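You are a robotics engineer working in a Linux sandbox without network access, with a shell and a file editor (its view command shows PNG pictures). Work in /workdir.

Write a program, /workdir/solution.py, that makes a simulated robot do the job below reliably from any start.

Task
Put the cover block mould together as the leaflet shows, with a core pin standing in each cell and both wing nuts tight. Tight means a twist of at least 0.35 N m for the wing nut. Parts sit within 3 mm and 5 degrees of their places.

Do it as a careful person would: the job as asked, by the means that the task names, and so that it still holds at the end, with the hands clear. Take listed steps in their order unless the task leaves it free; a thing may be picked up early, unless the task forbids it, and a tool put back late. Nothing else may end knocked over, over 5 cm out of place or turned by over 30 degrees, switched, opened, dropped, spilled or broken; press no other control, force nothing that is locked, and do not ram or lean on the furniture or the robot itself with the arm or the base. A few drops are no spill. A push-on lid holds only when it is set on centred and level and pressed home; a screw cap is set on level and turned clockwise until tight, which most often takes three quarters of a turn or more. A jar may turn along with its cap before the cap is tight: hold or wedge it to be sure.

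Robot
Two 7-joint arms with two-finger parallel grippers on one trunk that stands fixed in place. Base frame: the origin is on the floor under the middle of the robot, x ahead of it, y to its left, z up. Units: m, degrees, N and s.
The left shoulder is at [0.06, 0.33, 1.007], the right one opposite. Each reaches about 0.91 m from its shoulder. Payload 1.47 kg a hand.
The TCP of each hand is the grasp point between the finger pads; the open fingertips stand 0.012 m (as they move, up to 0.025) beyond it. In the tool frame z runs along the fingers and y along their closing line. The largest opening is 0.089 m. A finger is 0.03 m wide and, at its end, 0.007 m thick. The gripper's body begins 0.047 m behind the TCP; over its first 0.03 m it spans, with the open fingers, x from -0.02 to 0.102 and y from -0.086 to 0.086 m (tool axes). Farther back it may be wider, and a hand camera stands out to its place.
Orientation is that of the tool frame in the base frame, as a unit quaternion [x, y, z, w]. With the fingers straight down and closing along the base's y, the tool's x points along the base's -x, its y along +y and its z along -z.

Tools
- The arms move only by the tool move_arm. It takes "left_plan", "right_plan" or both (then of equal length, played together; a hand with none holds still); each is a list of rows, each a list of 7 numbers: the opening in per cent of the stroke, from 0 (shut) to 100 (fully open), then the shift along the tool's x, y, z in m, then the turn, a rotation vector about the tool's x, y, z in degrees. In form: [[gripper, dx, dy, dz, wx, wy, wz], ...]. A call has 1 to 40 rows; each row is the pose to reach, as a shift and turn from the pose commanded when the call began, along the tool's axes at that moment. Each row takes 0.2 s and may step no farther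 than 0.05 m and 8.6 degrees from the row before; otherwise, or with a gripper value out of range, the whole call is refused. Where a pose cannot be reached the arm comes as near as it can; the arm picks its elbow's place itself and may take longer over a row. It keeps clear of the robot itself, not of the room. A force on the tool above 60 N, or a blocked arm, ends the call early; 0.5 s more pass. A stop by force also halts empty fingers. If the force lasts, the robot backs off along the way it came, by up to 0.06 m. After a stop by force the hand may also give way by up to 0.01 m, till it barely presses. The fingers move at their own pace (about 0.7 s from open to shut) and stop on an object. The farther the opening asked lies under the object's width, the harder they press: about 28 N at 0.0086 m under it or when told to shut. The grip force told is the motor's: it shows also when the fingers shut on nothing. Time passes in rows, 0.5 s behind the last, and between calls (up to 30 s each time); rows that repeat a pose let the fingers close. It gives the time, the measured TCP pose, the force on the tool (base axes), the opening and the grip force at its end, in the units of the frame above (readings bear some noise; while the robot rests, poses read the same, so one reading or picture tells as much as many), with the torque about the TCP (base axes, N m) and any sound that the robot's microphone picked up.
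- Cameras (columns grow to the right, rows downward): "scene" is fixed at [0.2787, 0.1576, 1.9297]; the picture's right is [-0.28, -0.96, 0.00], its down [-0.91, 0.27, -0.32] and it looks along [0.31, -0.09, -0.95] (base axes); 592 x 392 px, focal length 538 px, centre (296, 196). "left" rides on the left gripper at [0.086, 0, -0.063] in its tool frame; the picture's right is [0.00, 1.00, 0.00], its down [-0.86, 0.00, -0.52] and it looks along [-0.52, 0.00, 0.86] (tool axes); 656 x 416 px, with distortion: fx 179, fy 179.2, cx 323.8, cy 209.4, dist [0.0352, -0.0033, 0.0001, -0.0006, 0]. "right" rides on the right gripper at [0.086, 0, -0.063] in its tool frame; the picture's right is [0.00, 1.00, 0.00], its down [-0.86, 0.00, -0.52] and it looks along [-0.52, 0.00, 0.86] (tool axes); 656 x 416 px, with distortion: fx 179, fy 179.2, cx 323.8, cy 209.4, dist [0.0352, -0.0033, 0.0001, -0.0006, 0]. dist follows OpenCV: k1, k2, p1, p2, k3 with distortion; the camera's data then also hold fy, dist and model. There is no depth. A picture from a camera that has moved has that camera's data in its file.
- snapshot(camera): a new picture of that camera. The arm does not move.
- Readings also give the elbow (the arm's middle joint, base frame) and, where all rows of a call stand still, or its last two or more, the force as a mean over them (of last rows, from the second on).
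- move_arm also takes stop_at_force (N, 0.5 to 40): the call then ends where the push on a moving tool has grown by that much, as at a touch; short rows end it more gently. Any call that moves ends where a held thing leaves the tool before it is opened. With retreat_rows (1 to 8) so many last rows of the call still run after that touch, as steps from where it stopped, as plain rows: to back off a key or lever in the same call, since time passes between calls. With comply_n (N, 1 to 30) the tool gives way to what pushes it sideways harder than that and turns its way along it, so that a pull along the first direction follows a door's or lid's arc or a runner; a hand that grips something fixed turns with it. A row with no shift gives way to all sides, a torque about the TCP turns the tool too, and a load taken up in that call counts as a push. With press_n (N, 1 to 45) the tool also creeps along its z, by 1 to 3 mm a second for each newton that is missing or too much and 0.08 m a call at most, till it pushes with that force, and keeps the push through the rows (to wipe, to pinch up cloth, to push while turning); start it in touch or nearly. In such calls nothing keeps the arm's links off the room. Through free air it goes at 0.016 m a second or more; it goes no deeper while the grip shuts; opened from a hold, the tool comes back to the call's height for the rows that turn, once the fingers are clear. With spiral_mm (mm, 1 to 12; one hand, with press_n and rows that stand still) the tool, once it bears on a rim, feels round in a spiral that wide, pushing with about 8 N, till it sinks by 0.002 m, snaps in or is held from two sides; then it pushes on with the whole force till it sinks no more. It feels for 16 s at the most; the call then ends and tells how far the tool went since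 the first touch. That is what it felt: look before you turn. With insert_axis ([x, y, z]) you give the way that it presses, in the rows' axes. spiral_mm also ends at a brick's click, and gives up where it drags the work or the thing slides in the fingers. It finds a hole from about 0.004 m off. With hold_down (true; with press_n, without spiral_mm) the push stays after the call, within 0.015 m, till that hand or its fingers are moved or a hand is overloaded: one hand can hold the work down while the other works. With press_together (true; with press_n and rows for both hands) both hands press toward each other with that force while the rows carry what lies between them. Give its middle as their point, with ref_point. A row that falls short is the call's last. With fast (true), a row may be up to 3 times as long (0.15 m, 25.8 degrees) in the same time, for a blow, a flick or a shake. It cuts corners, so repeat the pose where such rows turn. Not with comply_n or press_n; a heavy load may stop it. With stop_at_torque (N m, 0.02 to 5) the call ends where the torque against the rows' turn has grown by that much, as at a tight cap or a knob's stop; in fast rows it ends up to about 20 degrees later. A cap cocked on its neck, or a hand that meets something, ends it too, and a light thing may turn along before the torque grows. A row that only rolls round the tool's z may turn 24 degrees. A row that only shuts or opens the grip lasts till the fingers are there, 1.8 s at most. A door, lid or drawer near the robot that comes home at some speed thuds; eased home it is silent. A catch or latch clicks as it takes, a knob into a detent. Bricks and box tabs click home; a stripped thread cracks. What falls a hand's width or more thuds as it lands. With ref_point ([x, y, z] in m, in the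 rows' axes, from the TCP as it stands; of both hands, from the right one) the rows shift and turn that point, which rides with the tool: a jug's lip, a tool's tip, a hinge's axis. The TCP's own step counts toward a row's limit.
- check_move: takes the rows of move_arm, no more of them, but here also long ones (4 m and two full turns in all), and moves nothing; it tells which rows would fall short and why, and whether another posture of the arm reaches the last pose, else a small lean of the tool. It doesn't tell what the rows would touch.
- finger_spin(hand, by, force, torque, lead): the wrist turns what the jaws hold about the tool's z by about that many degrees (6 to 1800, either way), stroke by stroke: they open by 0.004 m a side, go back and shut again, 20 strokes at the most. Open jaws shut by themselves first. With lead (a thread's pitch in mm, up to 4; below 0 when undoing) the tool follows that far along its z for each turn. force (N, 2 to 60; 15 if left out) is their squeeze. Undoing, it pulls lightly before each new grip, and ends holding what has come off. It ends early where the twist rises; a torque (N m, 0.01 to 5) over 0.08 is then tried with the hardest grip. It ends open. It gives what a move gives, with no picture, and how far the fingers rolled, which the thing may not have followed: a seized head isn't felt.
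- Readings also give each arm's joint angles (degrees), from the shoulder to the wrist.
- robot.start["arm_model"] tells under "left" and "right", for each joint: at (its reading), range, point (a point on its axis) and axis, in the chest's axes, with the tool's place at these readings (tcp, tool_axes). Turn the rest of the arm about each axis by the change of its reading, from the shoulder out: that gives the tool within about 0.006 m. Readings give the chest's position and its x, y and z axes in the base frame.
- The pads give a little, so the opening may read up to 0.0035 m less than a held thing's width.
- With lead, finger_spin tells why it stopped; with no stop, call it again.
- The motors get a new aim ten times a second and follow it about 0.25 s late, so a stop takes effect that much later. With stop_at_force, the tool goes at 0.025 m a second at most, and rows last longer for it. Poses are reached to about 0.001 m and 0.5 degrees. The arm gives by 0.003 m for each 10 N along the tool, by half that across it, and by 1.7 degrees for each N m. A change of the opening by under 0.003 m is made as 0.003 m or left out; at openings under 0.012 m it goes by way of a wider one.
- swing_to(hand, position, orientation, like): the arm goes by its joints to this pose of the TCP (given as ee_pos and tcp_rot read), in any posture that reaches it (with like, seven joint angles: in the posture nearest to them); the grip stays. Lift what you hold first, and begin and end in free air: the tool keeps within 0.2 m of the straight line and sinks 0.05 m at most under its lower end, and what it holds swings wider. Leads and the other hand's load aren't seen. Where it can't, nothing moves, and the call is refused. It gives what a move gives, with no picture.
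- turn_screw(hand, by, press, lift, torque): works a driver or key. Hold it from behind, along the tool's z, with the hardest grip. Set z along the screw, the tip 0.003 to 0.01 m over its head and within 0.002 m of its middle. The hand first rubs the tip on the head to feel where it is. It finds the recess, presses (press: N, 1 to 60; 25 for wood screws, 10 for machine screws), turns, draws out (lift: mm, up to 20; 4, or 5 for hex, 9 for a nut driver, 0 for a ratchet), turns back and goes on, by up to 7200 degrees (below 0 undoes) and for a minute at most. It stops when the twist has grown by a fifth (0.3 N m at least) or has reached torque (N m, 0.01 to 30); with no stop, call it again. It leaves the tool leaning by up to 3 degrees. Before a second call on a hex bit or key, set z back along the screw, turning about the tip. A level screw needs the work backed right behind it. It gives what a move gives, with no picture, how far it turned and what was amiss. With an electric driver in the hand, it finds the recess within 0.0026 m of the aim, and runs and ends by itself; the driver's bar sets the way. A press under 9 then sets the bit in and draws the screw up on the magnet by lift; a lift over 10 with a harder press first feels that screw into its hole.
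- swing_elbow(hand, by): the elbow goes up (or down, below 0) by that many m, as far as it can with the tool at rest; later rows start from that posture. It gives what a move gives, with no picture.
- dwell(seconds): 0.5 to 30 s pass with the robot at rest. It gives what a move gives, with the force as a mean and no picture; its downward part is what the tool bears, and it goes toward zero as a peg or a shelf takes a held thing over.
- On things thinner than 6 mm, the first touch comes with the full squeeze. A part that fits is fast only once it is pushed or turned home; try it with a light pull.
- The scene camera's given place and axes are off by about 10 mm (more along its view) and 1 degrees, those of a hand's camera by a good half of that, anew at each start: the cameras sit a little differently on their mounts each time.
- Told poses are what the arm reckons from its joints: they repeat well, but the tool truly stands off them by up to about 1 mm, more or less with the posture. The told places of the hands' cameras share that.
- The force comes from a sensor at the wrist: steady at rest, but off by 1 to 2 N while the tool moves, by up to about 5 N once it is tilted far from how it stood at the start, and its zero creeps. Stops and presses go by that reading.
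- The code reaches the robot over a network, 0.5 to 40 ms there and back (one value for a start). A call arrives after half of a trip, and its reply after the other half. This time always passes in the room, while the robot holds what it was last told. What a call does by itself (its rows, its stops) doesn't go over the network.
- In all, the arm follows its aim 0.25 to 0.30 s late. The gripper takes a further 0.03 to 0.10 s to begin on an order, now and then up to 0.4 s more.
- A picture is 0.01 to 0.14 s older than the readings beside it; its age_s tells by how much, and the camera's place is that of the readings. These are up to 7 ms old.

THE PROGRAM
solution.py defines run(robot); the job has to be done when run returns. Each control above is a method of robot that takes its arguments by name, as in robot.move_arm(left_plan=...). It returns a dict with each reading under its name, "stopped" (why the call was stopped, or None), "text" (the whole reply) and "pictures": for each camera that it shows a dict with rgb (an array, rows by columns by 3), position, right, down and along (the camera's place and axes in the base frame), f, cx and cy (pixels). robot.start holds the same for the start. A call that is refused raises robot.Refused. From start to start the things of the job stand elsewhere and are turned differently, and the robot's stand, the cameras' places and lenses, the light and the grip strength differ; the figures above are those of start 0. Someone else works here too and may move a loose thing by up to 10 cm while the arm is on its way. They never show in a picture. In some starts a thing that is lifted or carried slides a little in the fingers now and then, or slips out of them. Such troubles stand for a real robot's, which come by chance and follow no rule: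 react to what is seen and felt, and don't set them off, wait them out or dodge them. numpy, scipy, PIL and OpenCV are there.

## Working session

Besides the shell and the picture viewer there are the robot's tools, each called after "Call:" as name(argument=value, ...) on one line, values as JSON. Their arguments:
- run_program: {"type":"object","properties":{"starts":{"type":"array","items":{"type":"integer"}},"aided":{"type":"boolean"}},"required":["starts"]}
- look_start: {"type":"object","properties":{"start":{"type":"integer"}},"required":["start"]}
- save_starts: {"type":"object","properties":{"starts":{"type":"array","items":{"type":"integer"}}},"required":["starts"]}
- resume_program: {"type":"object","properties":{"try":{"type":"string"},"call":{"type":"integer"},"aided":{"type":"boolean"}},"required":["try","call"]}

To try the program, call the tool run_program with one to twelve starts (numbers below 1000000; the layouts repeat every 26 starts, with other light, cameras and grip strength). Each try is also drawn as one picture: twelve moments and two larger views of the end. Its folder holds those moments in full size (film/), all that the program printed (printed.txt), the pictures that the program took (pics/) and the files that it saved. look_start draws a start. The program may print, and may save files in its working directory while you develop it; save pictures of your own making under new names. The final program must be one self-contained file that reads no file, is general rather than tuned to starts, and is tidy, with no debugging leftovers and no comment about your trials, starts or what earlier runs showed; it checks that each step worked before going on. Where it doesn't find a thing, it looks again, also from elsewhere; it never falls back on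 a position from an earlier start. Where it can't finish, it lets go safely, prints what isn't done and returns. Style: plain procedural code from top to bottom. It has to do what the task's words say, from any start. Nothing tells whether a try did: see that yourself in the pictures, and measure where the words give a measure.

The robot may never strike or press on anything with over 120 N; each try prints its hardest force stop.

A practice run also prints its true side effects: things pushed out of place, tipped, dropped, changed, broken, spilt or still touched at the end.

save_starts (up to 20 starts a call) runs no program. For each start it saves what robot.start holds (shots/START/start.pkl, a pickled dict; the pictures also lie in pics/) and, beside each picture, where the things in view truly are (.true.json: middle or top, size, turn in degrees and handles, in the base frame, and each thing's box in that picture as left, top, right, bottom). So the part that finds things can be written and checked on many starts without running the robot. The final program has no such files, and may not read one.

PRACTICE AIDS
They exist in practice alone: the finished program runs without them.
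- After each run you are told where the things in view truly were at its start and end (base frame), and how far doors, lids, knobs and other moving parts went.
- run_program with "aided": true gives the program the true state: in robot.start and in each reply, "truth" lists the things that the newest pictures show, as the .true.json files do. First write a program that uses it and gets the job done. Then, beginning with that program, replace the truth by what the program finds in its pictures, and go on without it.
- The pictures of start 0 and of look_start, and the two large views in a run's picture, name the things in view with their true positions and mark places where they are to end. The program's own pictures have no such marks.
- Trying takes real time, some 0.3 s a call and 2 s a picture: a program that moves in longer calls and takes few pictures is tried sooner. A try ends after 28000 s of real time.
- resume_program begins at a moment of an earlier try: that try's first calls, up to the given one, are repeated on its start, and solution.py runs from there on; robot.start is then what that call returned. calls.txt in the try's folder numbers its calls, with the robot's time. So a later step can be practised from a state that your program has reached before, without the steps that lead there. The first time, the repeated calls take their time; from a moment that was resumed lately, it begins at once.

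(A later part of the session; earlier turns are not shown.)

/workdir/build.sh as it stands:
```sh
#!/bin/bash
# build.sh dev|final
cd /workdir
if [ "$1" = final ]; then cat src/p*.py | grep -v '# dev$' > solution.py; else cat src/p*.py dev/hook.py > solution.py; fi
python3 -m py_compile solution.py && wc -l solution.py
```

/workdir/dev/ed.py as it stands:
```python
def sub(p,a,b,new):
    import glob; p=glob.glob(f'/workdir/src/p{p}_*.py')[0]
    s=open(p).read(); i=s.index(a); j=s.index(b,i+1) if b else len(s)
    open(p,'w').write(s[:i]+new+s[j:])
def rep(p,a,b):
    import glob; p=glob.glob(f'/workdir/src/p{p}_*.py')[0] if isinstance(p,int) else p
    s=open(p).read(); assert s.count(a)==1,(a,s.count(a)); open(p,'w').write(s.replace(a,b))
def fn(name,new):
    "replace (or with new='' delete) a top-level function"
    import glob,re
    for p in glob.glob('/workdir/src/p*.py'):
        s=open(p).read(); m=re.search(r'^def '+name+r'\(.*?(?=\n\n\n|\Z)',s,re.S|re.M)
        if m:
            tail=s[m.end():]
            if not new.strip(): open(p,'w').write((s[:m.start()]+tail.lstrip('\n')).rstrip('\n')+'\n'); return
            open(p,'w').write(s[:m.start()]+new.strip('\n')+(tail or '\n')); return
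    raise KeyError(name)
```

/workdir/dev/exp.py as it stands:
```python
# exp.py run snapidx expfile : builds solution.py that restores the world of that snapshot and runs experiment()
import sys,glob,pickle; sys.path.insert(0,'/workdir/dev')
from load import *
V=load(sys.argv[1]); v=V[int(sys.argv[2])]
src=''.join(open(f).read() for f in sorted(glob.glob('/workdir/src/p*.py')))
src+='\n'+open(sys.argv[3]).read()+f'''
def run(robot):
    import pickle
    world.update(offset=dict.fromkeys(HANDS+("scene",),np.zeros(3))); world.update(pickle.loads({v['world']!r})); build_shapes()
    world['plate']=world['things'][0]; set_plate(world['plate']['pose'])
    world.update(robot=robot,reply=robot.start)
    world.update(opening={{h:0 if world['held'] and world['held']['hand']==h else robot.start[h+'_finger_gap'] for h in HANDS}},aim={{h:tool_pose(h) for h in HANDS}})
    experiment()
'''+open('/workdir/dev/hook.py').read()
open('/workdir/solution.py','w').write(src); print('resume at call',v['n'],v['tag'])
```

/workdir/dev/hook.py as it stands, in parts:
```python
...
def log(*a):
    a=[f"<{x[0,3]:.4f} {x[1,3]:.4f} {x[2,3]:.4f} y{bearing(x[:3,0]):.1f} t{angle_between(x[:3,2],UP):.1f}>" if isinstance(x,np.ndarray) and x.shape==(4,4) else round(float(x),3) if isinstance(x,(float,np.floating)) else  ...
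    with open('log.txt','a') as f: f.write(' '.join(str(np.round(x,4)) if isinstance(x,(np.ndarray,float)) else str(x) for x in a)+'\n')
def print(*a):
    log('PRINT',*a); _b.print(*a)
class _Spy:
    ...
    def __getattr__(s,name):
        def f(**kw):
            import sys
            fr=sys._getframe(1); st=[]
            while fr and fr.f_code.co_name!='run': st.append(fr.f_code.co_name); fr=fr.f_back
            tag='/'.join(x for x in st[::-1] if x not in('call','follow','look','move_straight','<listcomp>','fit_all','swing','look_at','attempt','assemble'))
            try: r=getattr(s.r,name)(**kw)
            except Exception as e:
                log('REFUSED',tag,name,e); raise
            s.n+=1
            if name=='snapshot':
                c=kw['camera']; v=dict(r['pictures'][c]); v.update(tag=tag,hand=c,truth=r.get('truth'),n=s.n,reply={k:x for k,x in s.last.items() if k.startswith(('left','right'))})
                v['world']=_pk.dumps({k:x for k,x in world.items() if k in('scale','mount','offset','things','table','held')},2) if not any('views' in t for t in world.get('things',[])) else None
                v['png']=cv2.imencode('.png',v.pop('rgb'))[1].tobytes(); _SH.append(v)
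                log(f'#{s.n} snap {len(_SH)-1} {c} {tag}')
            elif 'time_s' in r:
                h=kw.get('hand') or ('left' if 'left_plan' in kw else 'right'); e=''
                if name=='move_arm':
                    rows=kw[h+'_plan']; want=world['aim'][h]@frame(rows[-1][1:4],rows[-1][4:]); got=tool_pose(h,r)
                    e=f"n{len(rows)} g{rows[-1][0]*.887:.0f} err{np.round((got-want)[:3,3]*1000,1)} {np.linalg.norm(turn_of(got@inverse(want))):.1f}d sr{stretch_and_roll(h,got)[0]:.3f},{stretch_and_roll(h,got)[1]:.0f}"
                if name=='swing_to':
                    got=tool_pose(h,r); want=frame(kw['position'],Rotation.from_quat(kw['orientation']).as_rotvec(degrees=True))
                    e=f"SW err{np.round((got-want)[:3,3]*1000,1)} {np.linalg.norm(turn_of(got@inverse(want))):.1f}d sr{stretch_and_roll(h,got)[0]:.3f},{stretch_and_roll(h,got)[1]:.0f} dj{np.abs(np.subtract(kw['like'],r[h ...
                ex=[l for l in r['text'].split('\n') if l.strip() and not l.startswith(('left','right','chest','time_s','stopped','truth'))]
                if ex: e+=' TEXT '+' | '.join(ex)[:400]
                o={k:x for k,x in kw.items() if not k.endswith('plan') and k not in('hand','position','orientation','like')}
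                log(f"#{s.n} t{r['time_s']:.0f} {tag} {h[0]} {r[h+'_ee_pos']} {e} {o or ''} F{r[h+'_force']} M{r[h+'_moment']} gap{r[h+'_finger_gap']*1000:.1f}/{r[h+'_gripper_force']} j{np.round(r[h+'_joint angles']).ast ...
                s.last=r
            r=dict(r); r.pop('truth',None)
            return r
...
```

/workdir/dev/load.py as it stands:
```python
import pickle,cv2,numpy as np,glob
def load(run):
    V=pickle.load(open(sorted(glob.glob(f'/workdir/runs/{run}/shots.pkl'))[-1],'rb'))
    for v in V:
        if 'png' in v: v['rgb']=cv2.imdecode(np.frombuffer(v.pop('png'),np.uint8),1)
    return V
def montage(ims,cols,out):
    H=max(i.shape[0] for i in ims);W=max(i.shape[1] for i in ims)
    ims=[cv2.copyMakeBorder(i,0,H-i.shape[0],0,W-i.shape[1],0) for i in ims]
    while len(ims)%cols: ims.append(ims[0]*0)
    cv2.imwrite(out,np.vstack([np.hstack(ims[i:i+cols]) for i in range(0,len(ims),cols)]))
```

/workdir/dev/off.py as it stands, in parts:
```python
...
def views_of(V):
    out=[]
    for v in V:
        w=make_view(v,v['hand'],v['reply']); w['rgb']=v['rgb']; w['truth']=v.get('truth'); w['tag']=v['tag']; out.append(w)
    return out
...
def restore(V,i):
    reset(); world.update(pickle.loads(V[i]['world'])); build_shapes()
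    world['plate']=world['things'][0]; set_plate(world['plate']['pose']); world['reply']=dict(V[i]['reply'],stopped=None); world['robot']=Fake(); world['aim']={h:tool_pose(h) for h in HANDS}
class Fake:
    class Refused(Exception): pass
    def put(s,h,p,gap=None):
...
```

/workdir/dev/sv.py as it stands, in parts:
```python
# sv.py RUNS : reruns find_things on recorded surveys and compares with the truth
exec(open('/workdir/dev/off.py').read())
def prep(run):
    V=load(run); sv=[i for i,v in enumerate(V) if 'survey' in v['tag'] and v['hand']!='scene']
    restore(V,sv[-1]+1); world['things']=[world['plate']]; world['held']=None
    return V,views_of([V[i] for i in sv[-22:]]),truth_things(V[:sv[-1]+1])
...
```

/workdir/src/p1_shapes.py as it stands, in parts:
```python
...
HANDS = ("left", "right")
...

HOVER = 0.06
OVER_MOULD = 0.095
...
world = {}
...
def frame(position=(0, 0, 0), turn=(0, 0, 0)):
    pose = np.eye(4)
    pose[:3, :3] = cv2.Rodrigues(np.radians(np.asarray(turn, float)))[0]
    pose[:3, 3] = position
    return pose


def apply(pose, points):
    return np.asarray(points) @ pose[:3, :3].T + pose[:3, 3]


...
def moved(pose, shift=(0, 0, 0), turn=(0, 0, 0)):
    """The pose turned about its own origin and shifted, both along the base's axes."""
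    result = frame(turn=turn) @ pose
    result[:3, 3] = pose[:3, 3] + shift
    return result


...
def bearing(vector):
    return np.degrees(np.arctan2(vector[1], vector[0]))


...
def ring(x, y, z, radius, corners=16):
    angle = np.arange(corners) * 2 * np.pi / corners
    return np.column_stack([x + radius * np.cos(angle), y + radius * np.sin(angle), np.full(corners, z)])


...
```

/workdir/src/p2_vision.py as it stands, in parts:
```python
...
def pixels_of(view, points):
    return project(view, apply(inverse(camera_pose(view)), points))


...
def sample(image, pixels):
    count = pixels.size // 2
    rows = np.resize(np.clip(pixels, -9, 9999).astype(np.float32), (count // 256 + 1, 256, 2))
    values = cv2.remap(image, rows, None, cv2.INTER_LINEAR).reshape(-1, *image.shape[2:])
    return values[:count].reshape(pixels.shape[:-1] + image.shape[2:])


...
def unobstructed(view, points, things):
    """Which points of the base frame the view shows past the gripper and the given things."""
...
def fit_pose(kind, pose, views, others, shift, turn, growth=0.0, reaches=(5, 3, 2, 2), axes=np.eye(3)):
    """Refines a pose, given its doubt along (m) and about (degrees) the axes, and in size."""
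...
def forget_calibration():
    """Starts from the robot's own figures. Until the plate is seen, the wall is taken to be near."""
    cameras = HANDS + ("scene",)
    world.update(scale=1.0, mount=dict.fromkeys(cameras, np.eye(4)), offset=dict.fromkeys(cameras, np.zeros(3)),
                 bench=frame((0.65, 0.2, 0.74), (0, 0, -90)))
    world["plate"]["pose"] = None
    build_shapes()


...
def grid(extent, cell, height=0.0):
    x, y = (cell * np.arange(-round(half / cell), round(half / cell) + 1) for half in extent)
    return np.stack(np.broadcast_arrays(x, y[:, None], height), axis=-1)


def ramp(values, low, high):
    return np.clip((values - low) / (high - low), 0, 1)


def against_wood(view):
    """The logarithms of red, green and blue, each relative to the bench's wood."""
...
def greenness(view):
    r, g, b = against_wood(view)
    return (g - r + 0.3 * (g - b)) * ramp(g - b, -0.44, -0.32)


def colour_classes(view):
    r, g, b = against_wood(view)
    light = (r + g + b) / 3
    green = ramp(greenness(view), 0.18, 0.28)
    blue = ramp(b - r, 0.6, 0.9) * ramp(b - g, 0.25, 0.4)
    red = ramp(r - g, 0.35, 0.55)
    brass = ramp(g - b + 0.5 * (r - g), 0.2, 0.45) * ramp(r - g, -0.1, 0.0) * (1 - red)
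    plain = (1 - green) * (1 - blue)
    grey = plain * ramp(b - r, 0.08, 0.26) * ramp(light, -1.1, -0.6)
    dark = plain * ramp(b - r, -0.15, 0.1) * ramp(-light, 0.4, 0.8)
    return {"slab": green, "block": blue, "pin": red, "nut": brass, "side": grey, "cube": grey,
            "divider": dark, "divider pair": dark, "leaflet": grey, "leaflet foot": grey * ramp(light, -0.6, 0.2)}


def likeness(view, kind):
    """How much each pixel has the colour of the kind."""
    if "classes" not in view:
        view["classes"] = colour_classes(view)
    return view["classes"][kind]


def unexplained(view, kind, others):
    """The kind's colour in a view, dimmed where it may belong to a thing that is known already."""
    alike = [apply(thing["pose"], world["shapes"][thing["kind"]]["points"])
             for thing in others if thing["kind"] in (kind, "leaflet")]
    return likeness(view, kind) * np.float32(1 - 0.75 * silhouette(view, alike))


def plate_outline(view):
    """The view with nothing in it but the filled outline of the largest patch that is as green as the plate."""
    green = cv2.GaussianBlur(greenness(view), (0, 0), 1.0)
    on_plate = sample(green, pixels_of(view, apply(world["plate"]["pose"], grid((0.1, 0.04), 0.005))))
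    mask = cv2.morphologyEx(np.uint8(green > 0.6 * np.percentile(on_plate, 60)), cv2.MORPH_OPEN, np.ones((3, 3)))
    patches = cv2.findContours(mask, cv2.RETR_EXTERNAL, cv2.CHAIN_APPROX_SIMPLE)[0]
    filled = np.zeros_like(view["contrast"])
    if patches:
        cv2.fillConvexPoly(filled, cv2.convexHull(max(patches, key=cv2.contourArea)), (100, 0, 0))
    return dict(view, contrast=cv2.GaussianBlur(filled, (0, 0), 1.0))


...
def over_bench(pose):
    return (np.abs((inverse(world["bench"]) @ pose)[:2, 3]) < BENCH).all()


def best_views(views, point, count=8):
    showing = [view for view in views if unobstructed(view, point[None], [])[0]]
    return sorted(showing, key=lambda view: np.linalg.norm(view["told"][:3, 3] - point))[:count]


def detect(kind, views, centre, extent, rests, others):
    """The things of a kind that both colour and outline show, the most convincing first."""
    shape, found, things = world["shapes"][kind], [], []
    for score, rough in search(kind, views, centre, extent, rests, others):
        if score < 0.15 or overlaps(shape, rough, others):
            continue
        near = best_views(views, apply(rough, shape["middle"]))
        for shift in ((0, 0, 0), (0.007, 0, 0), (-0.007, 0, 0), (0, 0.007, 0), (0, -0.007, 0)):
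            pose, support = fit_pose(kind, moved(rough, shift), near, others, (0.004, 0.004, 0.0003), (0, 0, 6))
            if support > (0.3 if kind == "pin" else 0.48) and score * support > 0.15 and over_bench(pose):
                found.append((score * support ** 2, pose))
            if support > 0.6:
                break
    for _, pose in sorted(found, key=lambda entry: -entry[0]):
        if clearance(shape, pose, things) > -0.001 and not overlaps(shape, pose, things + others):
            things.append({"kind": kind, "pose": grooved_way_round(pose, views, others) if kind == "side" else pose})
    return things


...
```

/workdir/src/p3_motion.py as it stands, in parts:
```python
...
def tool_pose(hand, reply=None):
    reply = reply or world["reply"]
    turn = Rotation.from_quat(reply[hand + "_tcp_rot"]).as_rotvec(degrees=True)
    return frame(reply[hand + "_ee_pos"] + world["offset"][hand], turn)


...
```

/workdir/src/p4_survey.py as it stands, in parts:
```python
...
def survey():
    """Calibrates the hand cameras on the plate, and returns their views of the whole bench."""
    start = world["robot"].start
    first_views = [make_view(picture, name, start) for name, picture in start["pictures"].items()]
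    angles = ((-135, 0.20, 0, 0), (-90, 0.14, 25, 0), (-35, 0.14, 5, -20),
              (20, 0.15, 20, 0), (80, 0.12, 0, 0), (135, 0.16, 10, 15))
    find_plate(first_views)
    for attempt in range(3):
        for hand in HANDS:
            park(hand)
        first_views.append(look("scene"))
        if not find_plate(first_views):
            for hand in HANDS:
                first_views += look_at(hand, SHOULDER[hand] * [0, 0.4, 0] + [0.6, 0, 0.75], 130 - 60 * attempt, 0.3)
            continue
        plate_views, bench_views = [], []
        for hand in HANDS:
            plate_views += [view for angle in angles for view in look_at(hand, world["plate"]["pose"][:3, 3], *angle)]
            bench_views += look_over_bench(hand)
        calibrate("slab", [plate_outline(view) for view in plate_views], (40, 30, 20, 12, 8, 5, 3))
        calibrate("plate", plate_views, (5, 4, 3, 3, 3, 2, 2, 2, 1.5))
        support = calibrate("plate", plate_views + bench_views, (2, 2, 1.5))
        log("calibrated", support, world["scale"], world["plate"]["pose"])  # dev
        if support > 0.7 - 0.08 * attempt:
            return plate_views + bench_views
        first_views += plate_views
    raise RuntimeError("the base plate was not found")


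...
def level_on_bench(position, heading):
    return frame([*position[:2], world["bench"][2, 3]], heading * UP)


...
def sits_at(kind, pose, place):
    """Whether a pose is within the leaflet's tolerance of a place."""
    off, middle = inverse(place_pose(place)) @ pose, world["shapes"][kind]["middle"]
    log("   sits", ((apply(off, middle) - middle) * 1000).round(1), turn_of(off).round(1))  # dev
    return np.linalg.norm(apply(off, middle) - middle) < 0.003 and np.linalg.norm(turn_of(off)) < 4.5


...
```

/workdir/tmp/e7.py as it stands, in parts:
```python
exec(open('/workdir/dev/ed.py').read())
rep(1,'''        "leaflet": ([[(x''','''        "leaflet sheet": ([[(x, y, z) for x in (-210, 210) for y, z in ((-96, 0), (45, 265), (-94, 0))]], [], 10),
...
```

View /workdir/tmp/a.png

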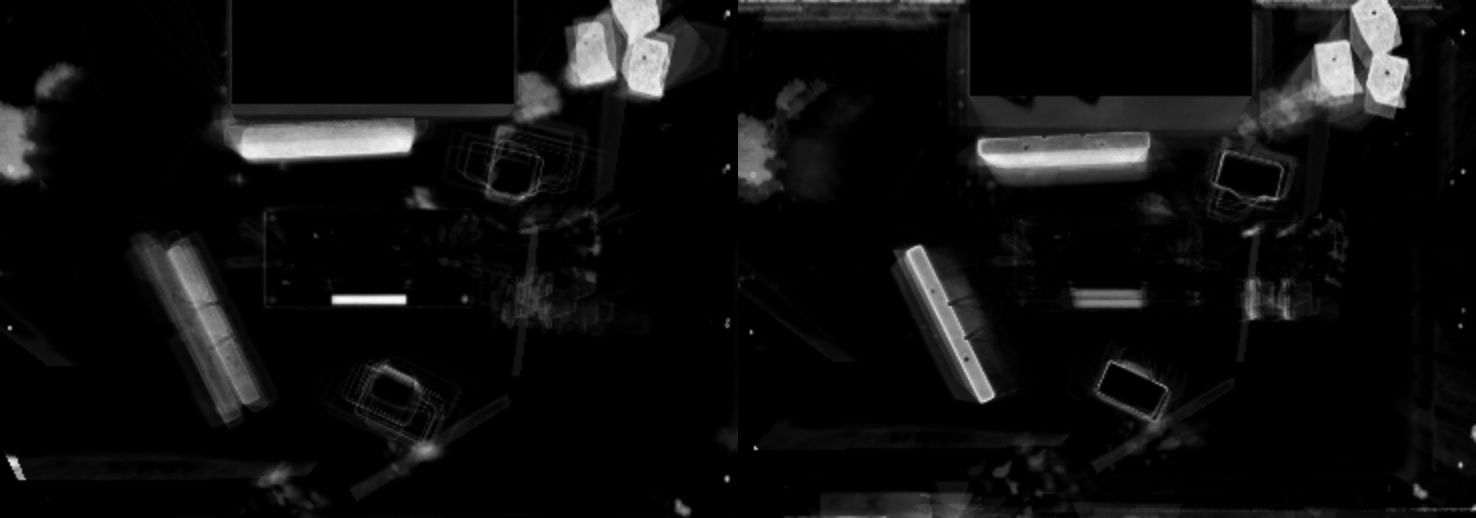

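```bash
cd /workdir && cat > tmp/t33.py <<'EOF'
__name__='x'; exec(open('/workdir/dev/sv.py').read())
VERB=False
np.set_printoptions(precision=2)
for run in sys.argv[1:]:
    V,views,T=prep(run); out=[]
    T=[dict(t,pose=level_on_bench(t['pose'][:3,3],bearing(t['pose'][:3,0]))) for t in T if t['kind'] in('side','block')]+[dict(kind='slab',pose=world['plate']['pose'])]
    for kind in ('side','slab','block'):
        C=[]
        for t in T:
            if t['kind']!=kind: continue
            P=apply(t['pose'],world['shapes'][kind]['inner'])
            for v in best_views(views,P.mean(0),6):
                ok=unobstructed(v,P,[o for o in T if o is not t and o['kind']!='slab']); px=pixels_of(v,P[ok])
                r,g,b=[sample(np.ascontiguousarray(c),px) for c in against_wood(v)]
                C.append(np.c_[g-r,b-g,sample(greenness(v),px),sample(likeness(v,kind),px)])
        C=np.vstack(C); out+=[kind,np.median(C,0)]
    w=np.median([v['wood'] for v in views if 'wood' in v],0)
    print(run,'wood',np.array([w[1]-w[0],w[2]-w[1]]),*out)
EOF
python3 tmp/t33.py 024_start6 024_start14 014_start25 015_start1 016_start0 016_start2 016_start3 016_start4 016_start5 017_start7 017_start8 017_start9 017_start10 017_start11 017_start12 017_start13
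```

```text
024_start6 wood [-0.27 -0.24] side [0.24 0.13 0.2  0.53] slab [ 0.54 -0.15  0.59  1.  ] block [0.74 0.6  0.   1.  ]
024_start14 wood [-0.23 -0.21] side [0.19 0.11 0.15 0.98] slab [0.39 0.02 0.39 1.  ] block [0.66 0.5  0.   1.  ]
014_start25 wood [-0.17 -0.25] side [0.16 0.24 0.08 1.  ] slab [0.36 0.04 0.34 1.  ] block [0.71 0.74 0.   1.  ]
015_start1 wood [-0.17 -0.22] side [0.16 0.18 0.11 1.  ] slab [0.49 0.09 0.46 1.  ] block [0.53 0.61 0.   1.  ]
016_start0 wood [-0.02 -0.31] side [0.13 0.31 0.03 1.  ] slab [0.37 0.15 0.33 1.  ] block [0.54 0.75 0.   1.  ]
016_start2 wood [-0.15 -0.22] side [0.15 0.2  0.09 1.  ] slab [0.49 0.08 0.46 1.  ] block [0.43 0.8  0.   1.  ]
016_start3 wood [-0.2  -0.07] side [0.18 0.06 0.16 0.7 ] slab [ 0.47 -0.09  0.5   1.  ] block [0.58 0.5  0.   1.  ]
016_start4 wood [-0.11 -0.29] side [0.17 0.29 0.06 1.  ] slab [0.38 0.11 0.35 1.  ] block [0.58 0.8  0.   1.  ]
016_start5 wood [-0.08 -0.26] side [0.12 0.12 0.09 0.81] slab [ 0.42 -0.07  0.45  1.  ] block [0.64 0.68 0.   1.  ]
017_start7 wood [-0.11 -0.2 ] side [0.14 0.1  0.11 0.87] slab [ 0.39 -0.14  0.44  1.  ] block [0.62 0.73 0.   1.  ]
017_start8 wood [-0.06 -0.18] side [0.11 0.15 0.07 0.9 ] slab [0.34 0.1  0.31 1.  ] block [0.5  0.71 0.   1.  ]
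017_start9 wood [-0.12 -0.34] side [0.1  0.29 0.02 1.  ] slab [0.31 0.1  0.27 0.91] block [0.53 0.88 0.   1.  ]
017_start10 wood [-0.1  -0.23] side [0.15 0.16 0.1  1.  ] slab [ 0.37 -0.06  0.39  1.  ] block [0.68 0.65 0.   1.  ]
017_start11 wood [-0.16 -0.24] side [0.1  0.18 0.05 1.  ] slab [0.34 0.07 0.32 1.  ] block [0.39 0.65 0.   1.  ]
017_start12 wood [-0.02 -0.24] side [0.09 0.21 0.03 1.  ] slab [0.33 0.01 0.32 1.  ] block [0.42 0.82 0.   1.  ]
017_start13 wood [-0.19 -0.38] side [0.08 0.26 0.   1.  ] slab [0.33 0.25 0.25 0.75] block [0.48 0.78 0.   1.  ]
```

```bash
cd /workdir && cat > tmp/e8.py <<'EOF'
exec(open('/workdir/dev/ed.py').read())
rep(2,'green = ramp(greenness(view), 0.18, 0.28)','green = ramp(greenness(view) / world["green"], 0.5, 0.8)')
rep(2,'''def plate_outline(view):
    """The view with nothing in it but the filled outline of the largest patch that is as green as the plate."""
    green = cv2.GaussianBlur(greenness(view), (0, 0), 1.0)
    on_plate = sample(green, pixels_of(view, apply(world["plate"]["pose"], grid((0.1, 0.04), 0.005))))
    mask = cv2.morphologyEx(np.uint8(green > 0.6 * np.percentile(on_plate, 60)), cv2.MORPH_OPEN, np.ones((3, 3)))
''','''def plate_green(view):
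    pixels = pixels_of(view, apply(world["plate"]["pose"], grid((0.1, 0.04), 0.005)))
    return np.percentile(sample(greenness(view), pixels), 60)


def plate_outline(view):
    """The view with nothing in it but the filled outline of the largest patch that is as green as the plate."""
    green = cv2.GaussianBlur(greenness(view), (0, 0), 1.0) > 0.6 * plate_green(view)
    mask = cv2.morphologyEx(np.uint8(green), cv2.MORPH_OPEN, np.ones((3, 3)))
''')
rep(2,'''                 bench=frame((0.65''','''                 green=0.35, bench=frame((0.65''')
rep(4,'''            return plate_views + bench_views
''','''            world["green"] = np.median([plate_green(view) for view in plate_views])
            return plate_views + bench_views
''')
rep(2,'''    alike = [apply(thing["pose"], world["shapes"][thing["kind"]]["points"])
             for thing in others if thing["kind"] in (kind, "leaflet")]
    return likeness(view, kind) * np.float32''','''    image = likeness(view, kind)
    alike = [apply(thing["pose"], world["shapes"][thing["kind"]]["points"])
             for thing in others if thing["kind"] == "leaflet" or view["classes"].get(thing["kind"]) is image]
    return image * np.float32''')
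rep(2,'''        for shift in ((0, 0, 0), (0.007, 0, 0), (-0.007, 0, 0), (0, 0.007, 0), (0, -0.007, 0)):
            pose, support = fit_pose(kind, moved(rough, shift), near, others, (0.004, 0.004, 0.0003), (0, 0, 6))
            if support > (0.3 if kind == "pin" else 0.48) and score * support > 0.15 and over_bench(pose):
''','''        for shift in [np.zeros(3), *ring(0, 0, 0, 0.008, 4), *ring(0, 0, 0, 0.016, 6 * (score > 0.25))]:
            pose, support = fit_pose(kind, moved(rough, shift), near, others, (0.004, 0.004, 0.0003), (0, 0, 6))
            if support > LEAST_OUTLINE.get(kind, 0.48) and score * support > 0.13 and over_bench(pose):
''')
rep(1,'''HOVER = 0.06''','''# The share of their outline by which things with faint edges are believed.
LEAST_OUTLINE = {"pin": 0.3, "nut": 0.4, "cube": 0.36}

HOVER = 0.06''')
EOF
python3 tmp/e8.py; cat > tmp/t34.py <<'EOF'
import json,glob,numpy as np
for n in range(104,130):
    T={}
    for f in glob.glob(f'shots/{n}/pics/*.true.json'):
        d=json.load(open(f)); d=d if isinstance(d,list) else d.get('things') or d.get('objects')
        for t in d: T[(t['name'],tuple(t['centre']))]=t
    C=[np.array(k[1][:2]) for k in T if 'concrete' in k[0]]; P=[(k[0],np.array(k[1][:2])) for k in T if any(w in k[0] for w in('nut','end block','side','pin','divider'))]
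    print(n%26,len(C),min([(round(float(np.linalg.norm(c-p)),3),nm) for c in C for nm,p in P],default=None),end=' | ')
print({k[0] for k in T})
EOF
python3 tmp/t34.py; export OMP_NUM_THREADS=1; (python3 dev/sv.py 024_start6 017_start6 024_start14 014_start25 015_start1 016_start0 016_start2 016_start3 > tmp/o0.txt 2>&1 &  python3 dev/sv.py 016_start4 016_start5 017_start7 017_start8 017_start9 017_start10 017_start11 017_start12 > tmp/o1.txt 2>&1; wait); cat tmp/o0.txt tmp/o1.txt
```

```text
0 0 None | 1 0 None | 2 0 None | 3 0 None | 4 0 None | 5 0 None | 6 0 None | 7 0 None | 8 0 None | 9 0 None | 10 0 None | 11 0 None | 12 0 None | 13 0 None | 14 0 None | 15 0 None | 16 0 None | 17 0 None | 18 0 None | 19 0 None | 20 0 None | 21 0 None | 22 0 None | 23 0 None | 24 0 None | 25 0 None | {'core pin', 'divider plate', 'mould side', 'end block', 'wing nut'}
Traceback (most recent call last):
  File "/workdir/dev/sv.py", line 22, in <module>
    V,W,T=prep(run.split('/')[-1]); t=time.time(); find_things(W); print(run,round(time.time()-t),'s',compare(T),flush=True)
                                                   ~~~~~~~~~~~^^^
  File "/workdir/src/p4_survey.py", line 152, in find_things
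    world["things"] += detect_leaflet(views)
                       ~~~~~~~~~~~~~~^^^^^^^
  File "/workdir/src/p2_vision.py", line 413, in detect_leaflet
    found, blurred = [], [colour_only(view, "leaflet") for view in views]
                          ~~~~~~~~~~~^^^^^^^^^^^^^^^^^
  File "/workdir/src/p2_vision.py", line 294, in colour_only
    image = cv2.morphologyEx(likeness(view, kind), cv2.MORPH_CLOSE, np.ones((5, 5)))
                             ~~~~~~~~^^^^^^^^^^^^
  File "/workdir/src/p2_vision.py", line 264, in likeness
    view["classes"] = colour_classes(view)
                      ~~~~~~~~~~~~~~^^^^^^
  File "/workdir/src/p2_vision.py", line 250, in colour_classes
    green = ramp(greenness(view) / world["green"], 0.5, 0.8)
                                   ~~~~~^^^^^^^^^
KeyError: 'green'
Traceback (most recent call last):
  File "/workdir/dev/sv.py", line 22, in <module>
    V,W,T=prep(run.split('/')[-1]); t=time.time(); find_things(W); print(run,round(time.time()-t),'s',compare(T),flush=True)
                                                   ~~~~~~~~~~~^^^
  File "/workdir/src/p4_survey.py", line 152, in find_things
    world["things"] += detect_leaflet(views)
                       ~~~~~~~~~~~~~~^^^^^^^
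  File "/workdir/src/p2_vision.py", line 413, in detect_leaflet
    found, blurred = [], [colour_only(view, "leaflet") for view in views]
                          ~~~~~~~~~~~^^^^^^^^^^^^^^^^^
  File "/workdir/src/p2_vision.py", line 294, in colour_only
    image = cv2.morphologyEx(likeness(view, kind), cv2.MORPH_CLOSE, np.ones((5, 5)))
                             ~~~~~~~~^^^^^^^^^^^^
  File "/workdir/src/p2_vision.py", line 264, in likeness
    view["classes"] = colour_classes(view)
                      ~~~~~~~~~~~~~~^^^^^^
  File "/workdir/src/p2_vision.py", line 250, in colour_classes
    green = ramp(greenness(view) / world["green"], 0.5, 0.8)
                                   ~~~~~^^^^^^^^^
KeyError: 'green'
```

```bash
cd /workdir && python3 - <<'EOF'
exec(open('/workdir/dev/ed.py').read())
rep('dev/hook.py',"('scale','mount','offset',","('scale','green','mount','offset',")
rep('dev/off.py',"world['aim']={h:tool_pose(h) for h in HANDS}\n","world['aim']={h:tool_pose(h) for h in HANDS}\n    if 'green' not in world: world['green']=np.median([plate_green(v) for v in views_of([v for v in V if v['tag'].endswith('survey') and v['hand']!='scene'])] or [.35])\n")
rep('dev/exp.py',"world.update(offset=","world.update(green=.35,offset=")
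EOF
export OMP_NUM_THREADS=1; (python3 dev/sv.py 024_start6 017_start6 024_start14 014_start25 015_start1 016_start0 016_start2 016_start3 > tmp/o0.txt 2>&1 &  python3 dev/sv.py 016_start4 016_start5 017_start7 017_start8 017_start9 017_start10 017_start11 017_start12 > tmp/o1.txt 2>&1; wait); cat tmp/o0.txt tmp/o1.txt
```

```text
024_start6 24 s []
017_start6 27 s []
024_start14 24 s []
014_start25 31 s []
015_start1 28 s ['cube 2/3']
016_start0 26 s ['cube 2/3']
016_start2 23 s ['cube 2/3', 'cube 13mm 16d']
016_start3 24 s ['cube 2/3']
016_start4 23 s ['cube 2/3']
016_start5 24 s ['cube 2/3']
017_start7 21 s []
017_start8 24 s []
017_start9 30 s ['cube 2/3']
017_start10 23 s ['cube 2/3']
017_start11 23 s []
017_start12 20 s []
```

```bash
cd /workdir && python3 - <<'EOF'
exec(open('/workdir/dev/ed.py').read())
rep(4,'''    log("   sits", ((apply(off''','''    if np.linalg.norm(off[:3, 3]) < 0.03: log("   sits", ((apply(off''')
EOF
python3 dev/lint.py; ./build.sh dev
```

```text
unused local aim support
UNDEFINED attempt setback
unused top {'run'}
long lines [1134, 1238, 1370] total 1601
1665 solution.py
```

Call:
run_program(starts=[6,13,15,16,17,18,19,20], aided=true)

```text
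start 6: the program ran to its end; ended at 1459 s after 774 calls; force stops 0; side effects: none; picture: runs/025_start6/film.png
truly, at the start (base frame, m): mould side middle [0.802, 0.273, 0.761], turned -86.0 degrees; divider plate middle [0.576, -0.015, 0.777], turned -89.0 degrees; end block middle [0.44, 0.164, 0.766], turned 156.0 degrees; mould side middle [0.529, 0.437, 0.761], turned -153.0 degrees; divider plate middle [0.577, -0.066, 0.777], turned -89.0 degrees; end block middle [0.758, -0.004, 0.766], turned -12.0 degrees; core pin middle [0.676, -0.008, 0.785], turned -89.0 degrees; core pin middle [0.677, -0.058, 0.785], turned -89.0 degrees; core pin middle [0.678, -0.109, 0.785], turned -89.0 degrees; wing nut middle [0.709, 0.622, 0.753], turned -8.0 degrees; wing nut middle [0.727, -0.198, 0.753], turned -139.0 degrees
truly, at the end (base frame, m): mould side middle [0.873, 0.276, 0.752], turned -92.0 degrees; divider plate middle [0.576, -0.015, 0.777], turned -89.0 degrees; end block middle [0.44, 0.164, 0.766], turned 156.0 degrees; mould side middle [0.529, 0.437, 0.761], turned -153.0 degrees; divider plate middle [0.577, -0.066, 0.777], turned -89.0 degrees; end block middle [0.758, -0.004, 0.766], turned -12.0 degrees; core pin middle [0.676, -0.008, 0.785], turned -89.0 degrees; core pin middle [0.677, -0.058, 0.785], turned -89.0 degrees; core pin middle [0.678, -0.109, 0.785], turned -89.0 degrees; wing nut middle [0.709, 0.622, 0.753], turned -8.0 degrees; wing nut middle [0.727, -0.198, 0.753], turned -139.0 degrees
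Setback: a side slipped out of the fingers
Setback: a side lies where it cannot be gripped
Setback: a side lies where it cannot be gripped
Setback: a side lies where it cannot be gripped
Setback: a side lies where it cannot be gripped
Setback: a side lies where it cannot be gripped
Setback: a side lies where it cannot be gripped
Setback: a side was not found
Setback: a side lies where it cannot be gripped
Setback: a side lies where it cannot be gripped
Setback: the sides could not all be fitted
Not fitted: 2 x side, 2 x divider, 2 x block, 2 x nut, 3 x pin

start 13: the program ran to its end; ended at 810 s after 507 calls; force stops 0; side effects: none; picture: runs/025_start13/film.png
truly, at the start (base frame, m): mould side middle [0.779, 0.189, 0.758], turned 104.0 degrees; divider plate middle [0.653, -0.184, 0.775], turned -82.0 degrees; end block middle [0.618, 0.42, 0.763], turned -91.0 degrees; mould side middle [0.444, 0.146, 0.758], turned -130.0 degrees; divider plate middle [0.66, -0.235, 0.775], turned -82.0 degrees; end block middle [0.496, -0.278, 0.763], turned -64.0 degrees; core pin middle [0.751, -0.164, 0.783], turned -82.0 degrees; core pin middle [0.759, -0.215, 0.783], turned -82.0 degrees; core pin middle [0.766, -0.266, 0.783], turned -82.0 degrees; wing nut middle [0.73, 0.403, 0.751], turned -81.0 degrees; wing nut middle [0.714, -0.361, 0.751], turned 30.0 degrees
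truly, at the end (base frame, m): mould side middle [0.719, 0.047, 0.775], turned 98.0 degrees; divider plate middle [0.678, 0.071, 0.785], turned -82.0 degrees; end block middle [0.667, 0.147, 0.78], turned -82.0 degrees; mould side middle [0.644, 0.036, 0.775], turned -82.0 degrees; divider plate middle [0.686, 0.013, 0.785], turned -82.0 degrees; end block middle [0.697, -0.065, 0.78], turned -82.0 degrees; core pin middle [0.673, 0.099, 0.781], turned 8.0 degrees; core pin middle [0.682, 0.042, 0.781], turned 21.0 degrees; core pin middle [0.69, -0.016, 0.781], turned 22.0 degrees; wing nut middle [0.667, 0.147, 0.819], turned -4.0 degrees; wing nut middle [0.697, -0.064, 0.819], turned -143.0 degrees
Setback: a side is no longer where it was
The mould is put together.

start 15: the program ran to its end; ended at 344 s after 186 calls; force stops 0; side effects: none; picture: runs/025_start15/film.png
truly, at the start (base frame, m): mould side middle [0.696, 0.293, 0.76], turned 162.0 degrees; divider plate middle [0.586, -0.119, 0.777], turned -91.0 degrees; end block middle [0.483, 0.424, 0.765], turned 64.0 degrees; mould side middle [0.727, 0.421, 0.76], turned 3.0 degrees; divider plate middle [0.586, -0.173, 0.777], turned -91.0 degrees; end block middle [0.542, -0.308, 0.765], turned 29.0 degrees; core pin middle [0.687, -0.114, 0.785], turned -91.0 degrees; core pin middle [0.686, -0.168, 0.785], turned -91.0 degrees; core pin middle [0.685, -0.221, 0.785], turned -91.0 degrees; wing nut middle [0.725, 0.53, 0.752], turned 5.0 degrees; wing nut middle [0.739, -0.304, 0.752], turned 104.0 degrees
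truly, at the end (base frame, m): mould side middle [0.611, 0.098, 0.777], turned -91.0 degrees; divider plate middle [0.65, 0.128, 0.787], turned -91.0 degrees; end block middle [0.483, 0.424, 0.765], turned 64.0 degrees; mould side middle [0.689, 0.097, 0.777], turned 89.0 degrees; divider plate middle [0.447, 0.029, 0.77], turned -60.0 degrees; end block middle [0.542, -0.308, 0.765], turned 29.0 degrees; core pin middle [0.687, -0.114, 0.785], turned -91.0 degrees; core pin middle [0.686, -0.168, 0.785], turned -91.0 degrees; core pin middle [0.685, -0.221, 0.785], turned -91.0 degrees; wing nut middle [0.725, 0.53, 0.752], turned 5.0 degrees; wing nut middle [0.739, -0.304, 0.752], turned 104.0 degrees
Setback: a divider did not go in
Setback: the right hand has no clear way
Setback: the right hand has no clear way
Setback: the right hand has no clear way
Setback: the right hand has no clear way
Setback: the right hand has no clear way
Setback: the right hand has no clear way
Setback: the right hand has no clear way
Setback: the right hand has no clear way
Setback: the dividers could not all be fitted
Setback: the right hand has no clear way
Not fitted: 1 x divider, 2 x block, 2 x nut, 3 x pin

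start 16: the program ran to its end; ended at 424 s after 248 calls; force stops 0; side effects: none; picture: runs/025_start16/film.png
truly, at the start (base frame, m): mould side middle [0.398, -0.237, 0.761], turned 21.0 degrees; divider plate middle [0.53, -0.566, 0.777], turned -103.0 degrees; end block middle [0.877, -0.099, 0.766], turned -41.0 degrees; mould side middle [0.67, -0.051, 0.761], turned -20.0 degrees; divider plate middle [0.518, -0.616, 0.777], turned -103.0 degrees; end block middle [0.376, -0.58, 0.766], turned -75.0 degrees; core pin middle [0.629, -0.584, 0.785], turned -103.0 degrees; core pin middle [0.617, -0.634, 0.785], turned -103.0 degrees; core pin middle [0.605, -0.684, 0.785], turned -103.0 degrees; wing nut middle [0.699, 0.069, 0.753], turned -139.0 degrees; wing nut middle [0.608, -0.744, 0.753], turned -39.0 degrees
truly, at the end (base frame, m): mould side middle [0.602, -0.358, 0.777], turned -103.0 degrees; divider plate middle [0.646, -0.339, 0.787], turned -103.0 degrees; end block middle [0.877, -0.099, 0.766], turned -41.0 degrees; mould side middle [0.675, -0.376, 0.777], turned 77.0 degrees; divider plate middle [0.633, -0.395, 0.787], turned -103.0 degrees; end block middle [0.376, -0.58, 0.766], turned -75.0 degrees; core pin middle [0.629, -0.584, 0.785], turned -103.0 degrees; core pin middle [0.617, -0.634, 0.785], turned -103.0 degrees; core pin middle [0.605, -0.684, 0.785], turned -103.0 degrees; wing nut middle [0.699, 0.069, 0.753], turned -139.0 degrees; wing nut middle [0.608, -0.744, 0.753], turned -39.0 degrees
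Setback: a block lies where it cannot be gripped
Setback: a block lies where it cannot be gripped
Setback: a block lies where it cannot be gripped
Setback: a block lies where it cannot be gripped
Setback: a block lies where it cannot be gripped
Setback: a block lies where it cannot be gripped
Setback: a block lies where it cannot be gripped
Setback: a block lies where it cannot be gripped
Setback: a block lies where it cannot be gripped
Setback: a block lies where it cannot be gripped
Setback: the blocks could not all be fitted
Not fitted: 2 x block, 2 x nut, 3 x pin

start 17: the program ran to its end; ended at 516 s after 329 calls; force stops 0; side effects: none; picture: runs/025_start17/film.png
truly, at the start (base frame, m): mould side middle [0.456, 0.077, 0.755], turned 41.0 degrees; divider plate middle [0.61, -0.278, 0.771], turned -86.0 degrees; end block middle [0.419, 0.327, 0.76], turned 37.0 degrees; mould side middle [0.716, 0.437, 0.755], turned -162.0 degrees; divider plate middle [0.613, -0.328, 0.771], turned -86.0 degrees; end block middle [0.642, -0.429, 0.76], turned -1.0 degrees; core pin middle [0.709, -0.266, 0.779], turned -86.0 degrees; core pin middle [0.713, -0.316, 0.779], turned -86.0 degrees; core pin middle [0.716, -0.367, 0.779], turned -86.0 degrees; wing nut middle [0.758, 0.104, 0.748], turned -100.0 degrees; wing nut middle [0.805, -0.297, 0.748], turned 54.0 degrees
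truly, at the end (base frame, m): mould side middle [0.618, -0.057, 0.771], turned -86.0 degrees; divider plate middle [0.654, -0.026, 0.781], turned -86.0 degrees; end block middle [0.648, 0.05, 0.776], turned 94.0 degrees; mould side middle [0.692, -0.052, 0.771], turned 94.0 degrees; divider plate middle [0.657, -0.082, 0.781], turned -86.0 degrees; end block middle [0.663, -0.158, 0.776], turned 94.0 degrees; core pin middle [0.709, -0.266, 0.779], turned -86.0 degrees; core pin middle [0.713, -0.316, 0.779], turned -86.0 degrees; core pin middle [0.716, -0.367, 0.779], turned -86.0 degrees; wing nut middle [0.731, 0.105, 0.744], turned -97.0 degrees; wing nut middle [0.805, -0.297, 0.748], turned 54.0 degrees
Setback: a nut slipped out of the fingers
Setback: a nut shifted in the fingers
Setback: a nut slipped out of the fingers
Setback: a nut lies where it cannot be gripped
Setback: a nut lies where it cannot be gripped
Setback: a nut lies where it cannot be gripped
Setback: a nut lies where it cannot be gripped
Setback: a nut lies where it cannot be gripped
Setback: a nut lies where it cannot be gripped
Setback: a nut lies where it cannot be gripped
Setback: a nut lies where it cannot be gripped
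Setback: the nuts could not all be fitted
Not fitted: 2 x nut, 3 x pin

start 18: the program ran to its end; ended at 788 s after 495 calls; force stops 0; side effects: none; picture: runs/025_start18/film.png
truly, at the start (base frame, m): mould side middle [0.63, 0.225, 0.753], turned -175.0 degrees; divider plate middle [0.632, -0.199, 0.77], turned -83.0 degrees; end block middle [0.662, 0.421, 0.758], turned -109.0 degrees; mould side middle [0.611, 0.292, 0.753], turned 12.0 degrees; divider plate middle [0.639, -0.252, 0.77], turned -83.0 degrees; end block middle [0.741, -0.352, 0.758], turned 101.0 degrees; core pin middle [0.731, -0.18, 0.778], turned -83.0 degrees; core pin middle [0.737, -0.233, 0.778], turned -83.0 degrees; core pin middle [0.744, -0.286, 0.778], turned -83.0 degrees; wing nut middle [0.394, 0.345, 0.745], turned -168.0 degrees; wing nut middle [0.577, -0.469, 0.745], turned 15.0 degrees
truly, at the end (base frame, m): mould side middle [0.704, 0.03, 0.77], turned 97.0 degrees; divider plate middle [0.662, 0.055, 0.781], turned -83.0 degrees; end block middle [0.652, 0.134, 0.775], turned -83.0 degrees; mould side middle [0.627, 0.02, 0.77], turned -83.0 degrees; divider plate middle [0.67, -0.005, 0.781], turned -83.0 degrees; end block middle [0.679, -0.085, 0.775], turned 97.0 degrees; core pin middle [0.658, 0.085, 0.776], turned 6.0 degrees; core pin middle [0.665, 0.025, 0.776], turned 8.0 degrees; core pin middle [0.673, -0.035, 0.776], turned 7.0 degrees; wing nut middle [0.652, 0.135, 0.815], turned 132.0 degrees; wing nut middle [0.679, -0.085, 0.815], turned -151.0 degrees
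The mould is put together.

start 19: the program ran to its end; ended at 880 s after 547 calls; force stops 0; side effects: none; picture: runs/025_start19/film.png
truly, at the start (base frame, m): mould side middle [0.726, 0.238, 0.768], turned -13.0 degrees; divider plate middle [0.614, -0.183, 0.784], turned -92.0 degrees; end block middle [0.676, 0.501, 0.773], turned -67.0 degrees; mould side middle [0.679, 0.349, 0.768], turned -169.0 degrees; divider plate middle [0.612, -0.232, 0.784], turned -92.0 degrees; end block middle [0.822, -0.284, 0.773], turned 128.0 degrees; core pin middle [0.714, -0.183, 0.792], turned -92.0 degrees; core pin middle [0.712, -0.232, 0.792], turned -92.0 degrees; core pin middle [0.71, -0.281, 0.792], turned -92.0 degrees; wing nut middle [0.825, 0.144, 0.761], turned -43.0 degrees; wing nut middle [0.647, -0.275, 0.761], turned -35.0 degrees
truly, at the end (base frame, m): mould side middle [0.718, 0.033, 0.784], turned 88.0 degrees; divider plate middle [0.685, 0.062, 0.794], turned -93.0 degrees; end block middle [0.688, 0.135, 0.789], turned -93.0 degrees; mould side middle [0.648, 0.036, 0.784], turned -92.0 degrees; divider plate middle [0.683, 0.007, 0.794], turned -92.0 degrees; end block middle [0.679, -0.065, 0.789], turned 87.0 degrees; core pin middle [0.685, 0.089, 0.79], turned 130.0 degrees; core pin middle [0.683, 0.034, 0.79], turned -1.0 degrees; core pin middle [0.681, -0.02, 0.79], turned -3.0 degrees; wing nut middle [0.687, 0.135, 0.825], turned -107.0 degrees; wing nut middle [0.679, -0.066, 0.825], turned 111.0 degrees
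Setback: a side slipped out of the fingers
Setback: a pin slipped out of the fingers
The mould is put together.

start 20: the program ran to its end; ended at 834 s after 517 calls; force stops 0; side effects: none; picture: runs/025_start20/film.png
truly, at the start (base frame, m): mould side middle [0.575, 0.224, 0.752], turned 14.0 degrees; divider plate middle [0.597, -0.24, 0.769], turned -99.0 degrees; end block middle [0.762, 0.368, 0.757], turned 50.0 degrees; mould side middle [0.866, 0.232, 0.752], turned -2.0 degrees; divider plate middle [0.589, -0.291, 0.769], turned -99.0 degrees; end block middle [0.521, -0.092, 0.757], turned -75.0 degrees; core pin middle [0.697, -0.249, 0.777], turned -99.0 degrees; core pin middle [0.689, -0.301, 0.777], turned -99.0 degrees; core pin middle [0.681, -0.352, 0.777], turned -99.0 degrees; wing nut middle [0.897, 0.379, 0.744], turned -143.0 degrees; wing nut middle [0.703, -0.484, 0.744], turned -163.0 degrees
truly, at the end (base frame, m): mould side middle [0.728, -0.039, 0.769], turned 81.0 degrees; divider plate middle [0.696, -0.004, 0.779], turned -99.0 degrees; end block middle [0.707, 0.074, 0.774], turned 81.0 degrees; mould side middle [0.652, -0.027, 0.769], turned -99.0 degrees; divider plate middle [0.686, -0.061, 0.779], turned -99.0 degrees; end block middle [0.674, -0.14, 0.774], turned -99.0 degrees; core pin middle [0.699, 0.025, 0.775], turned -8.0 degrees; core pin middle [0.691, -0.031, 0.775], turned -7.0 degrees; core pin middle [0.681, -0.091, 0.775], turned -8.0 degrees; wing nut middle [0.707, 0.074, 0.813], turned 133.0 degrees; wing nut middle [0.674, -0.139, 0.813], turned 175.0 degrees
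The mould is put together.
```

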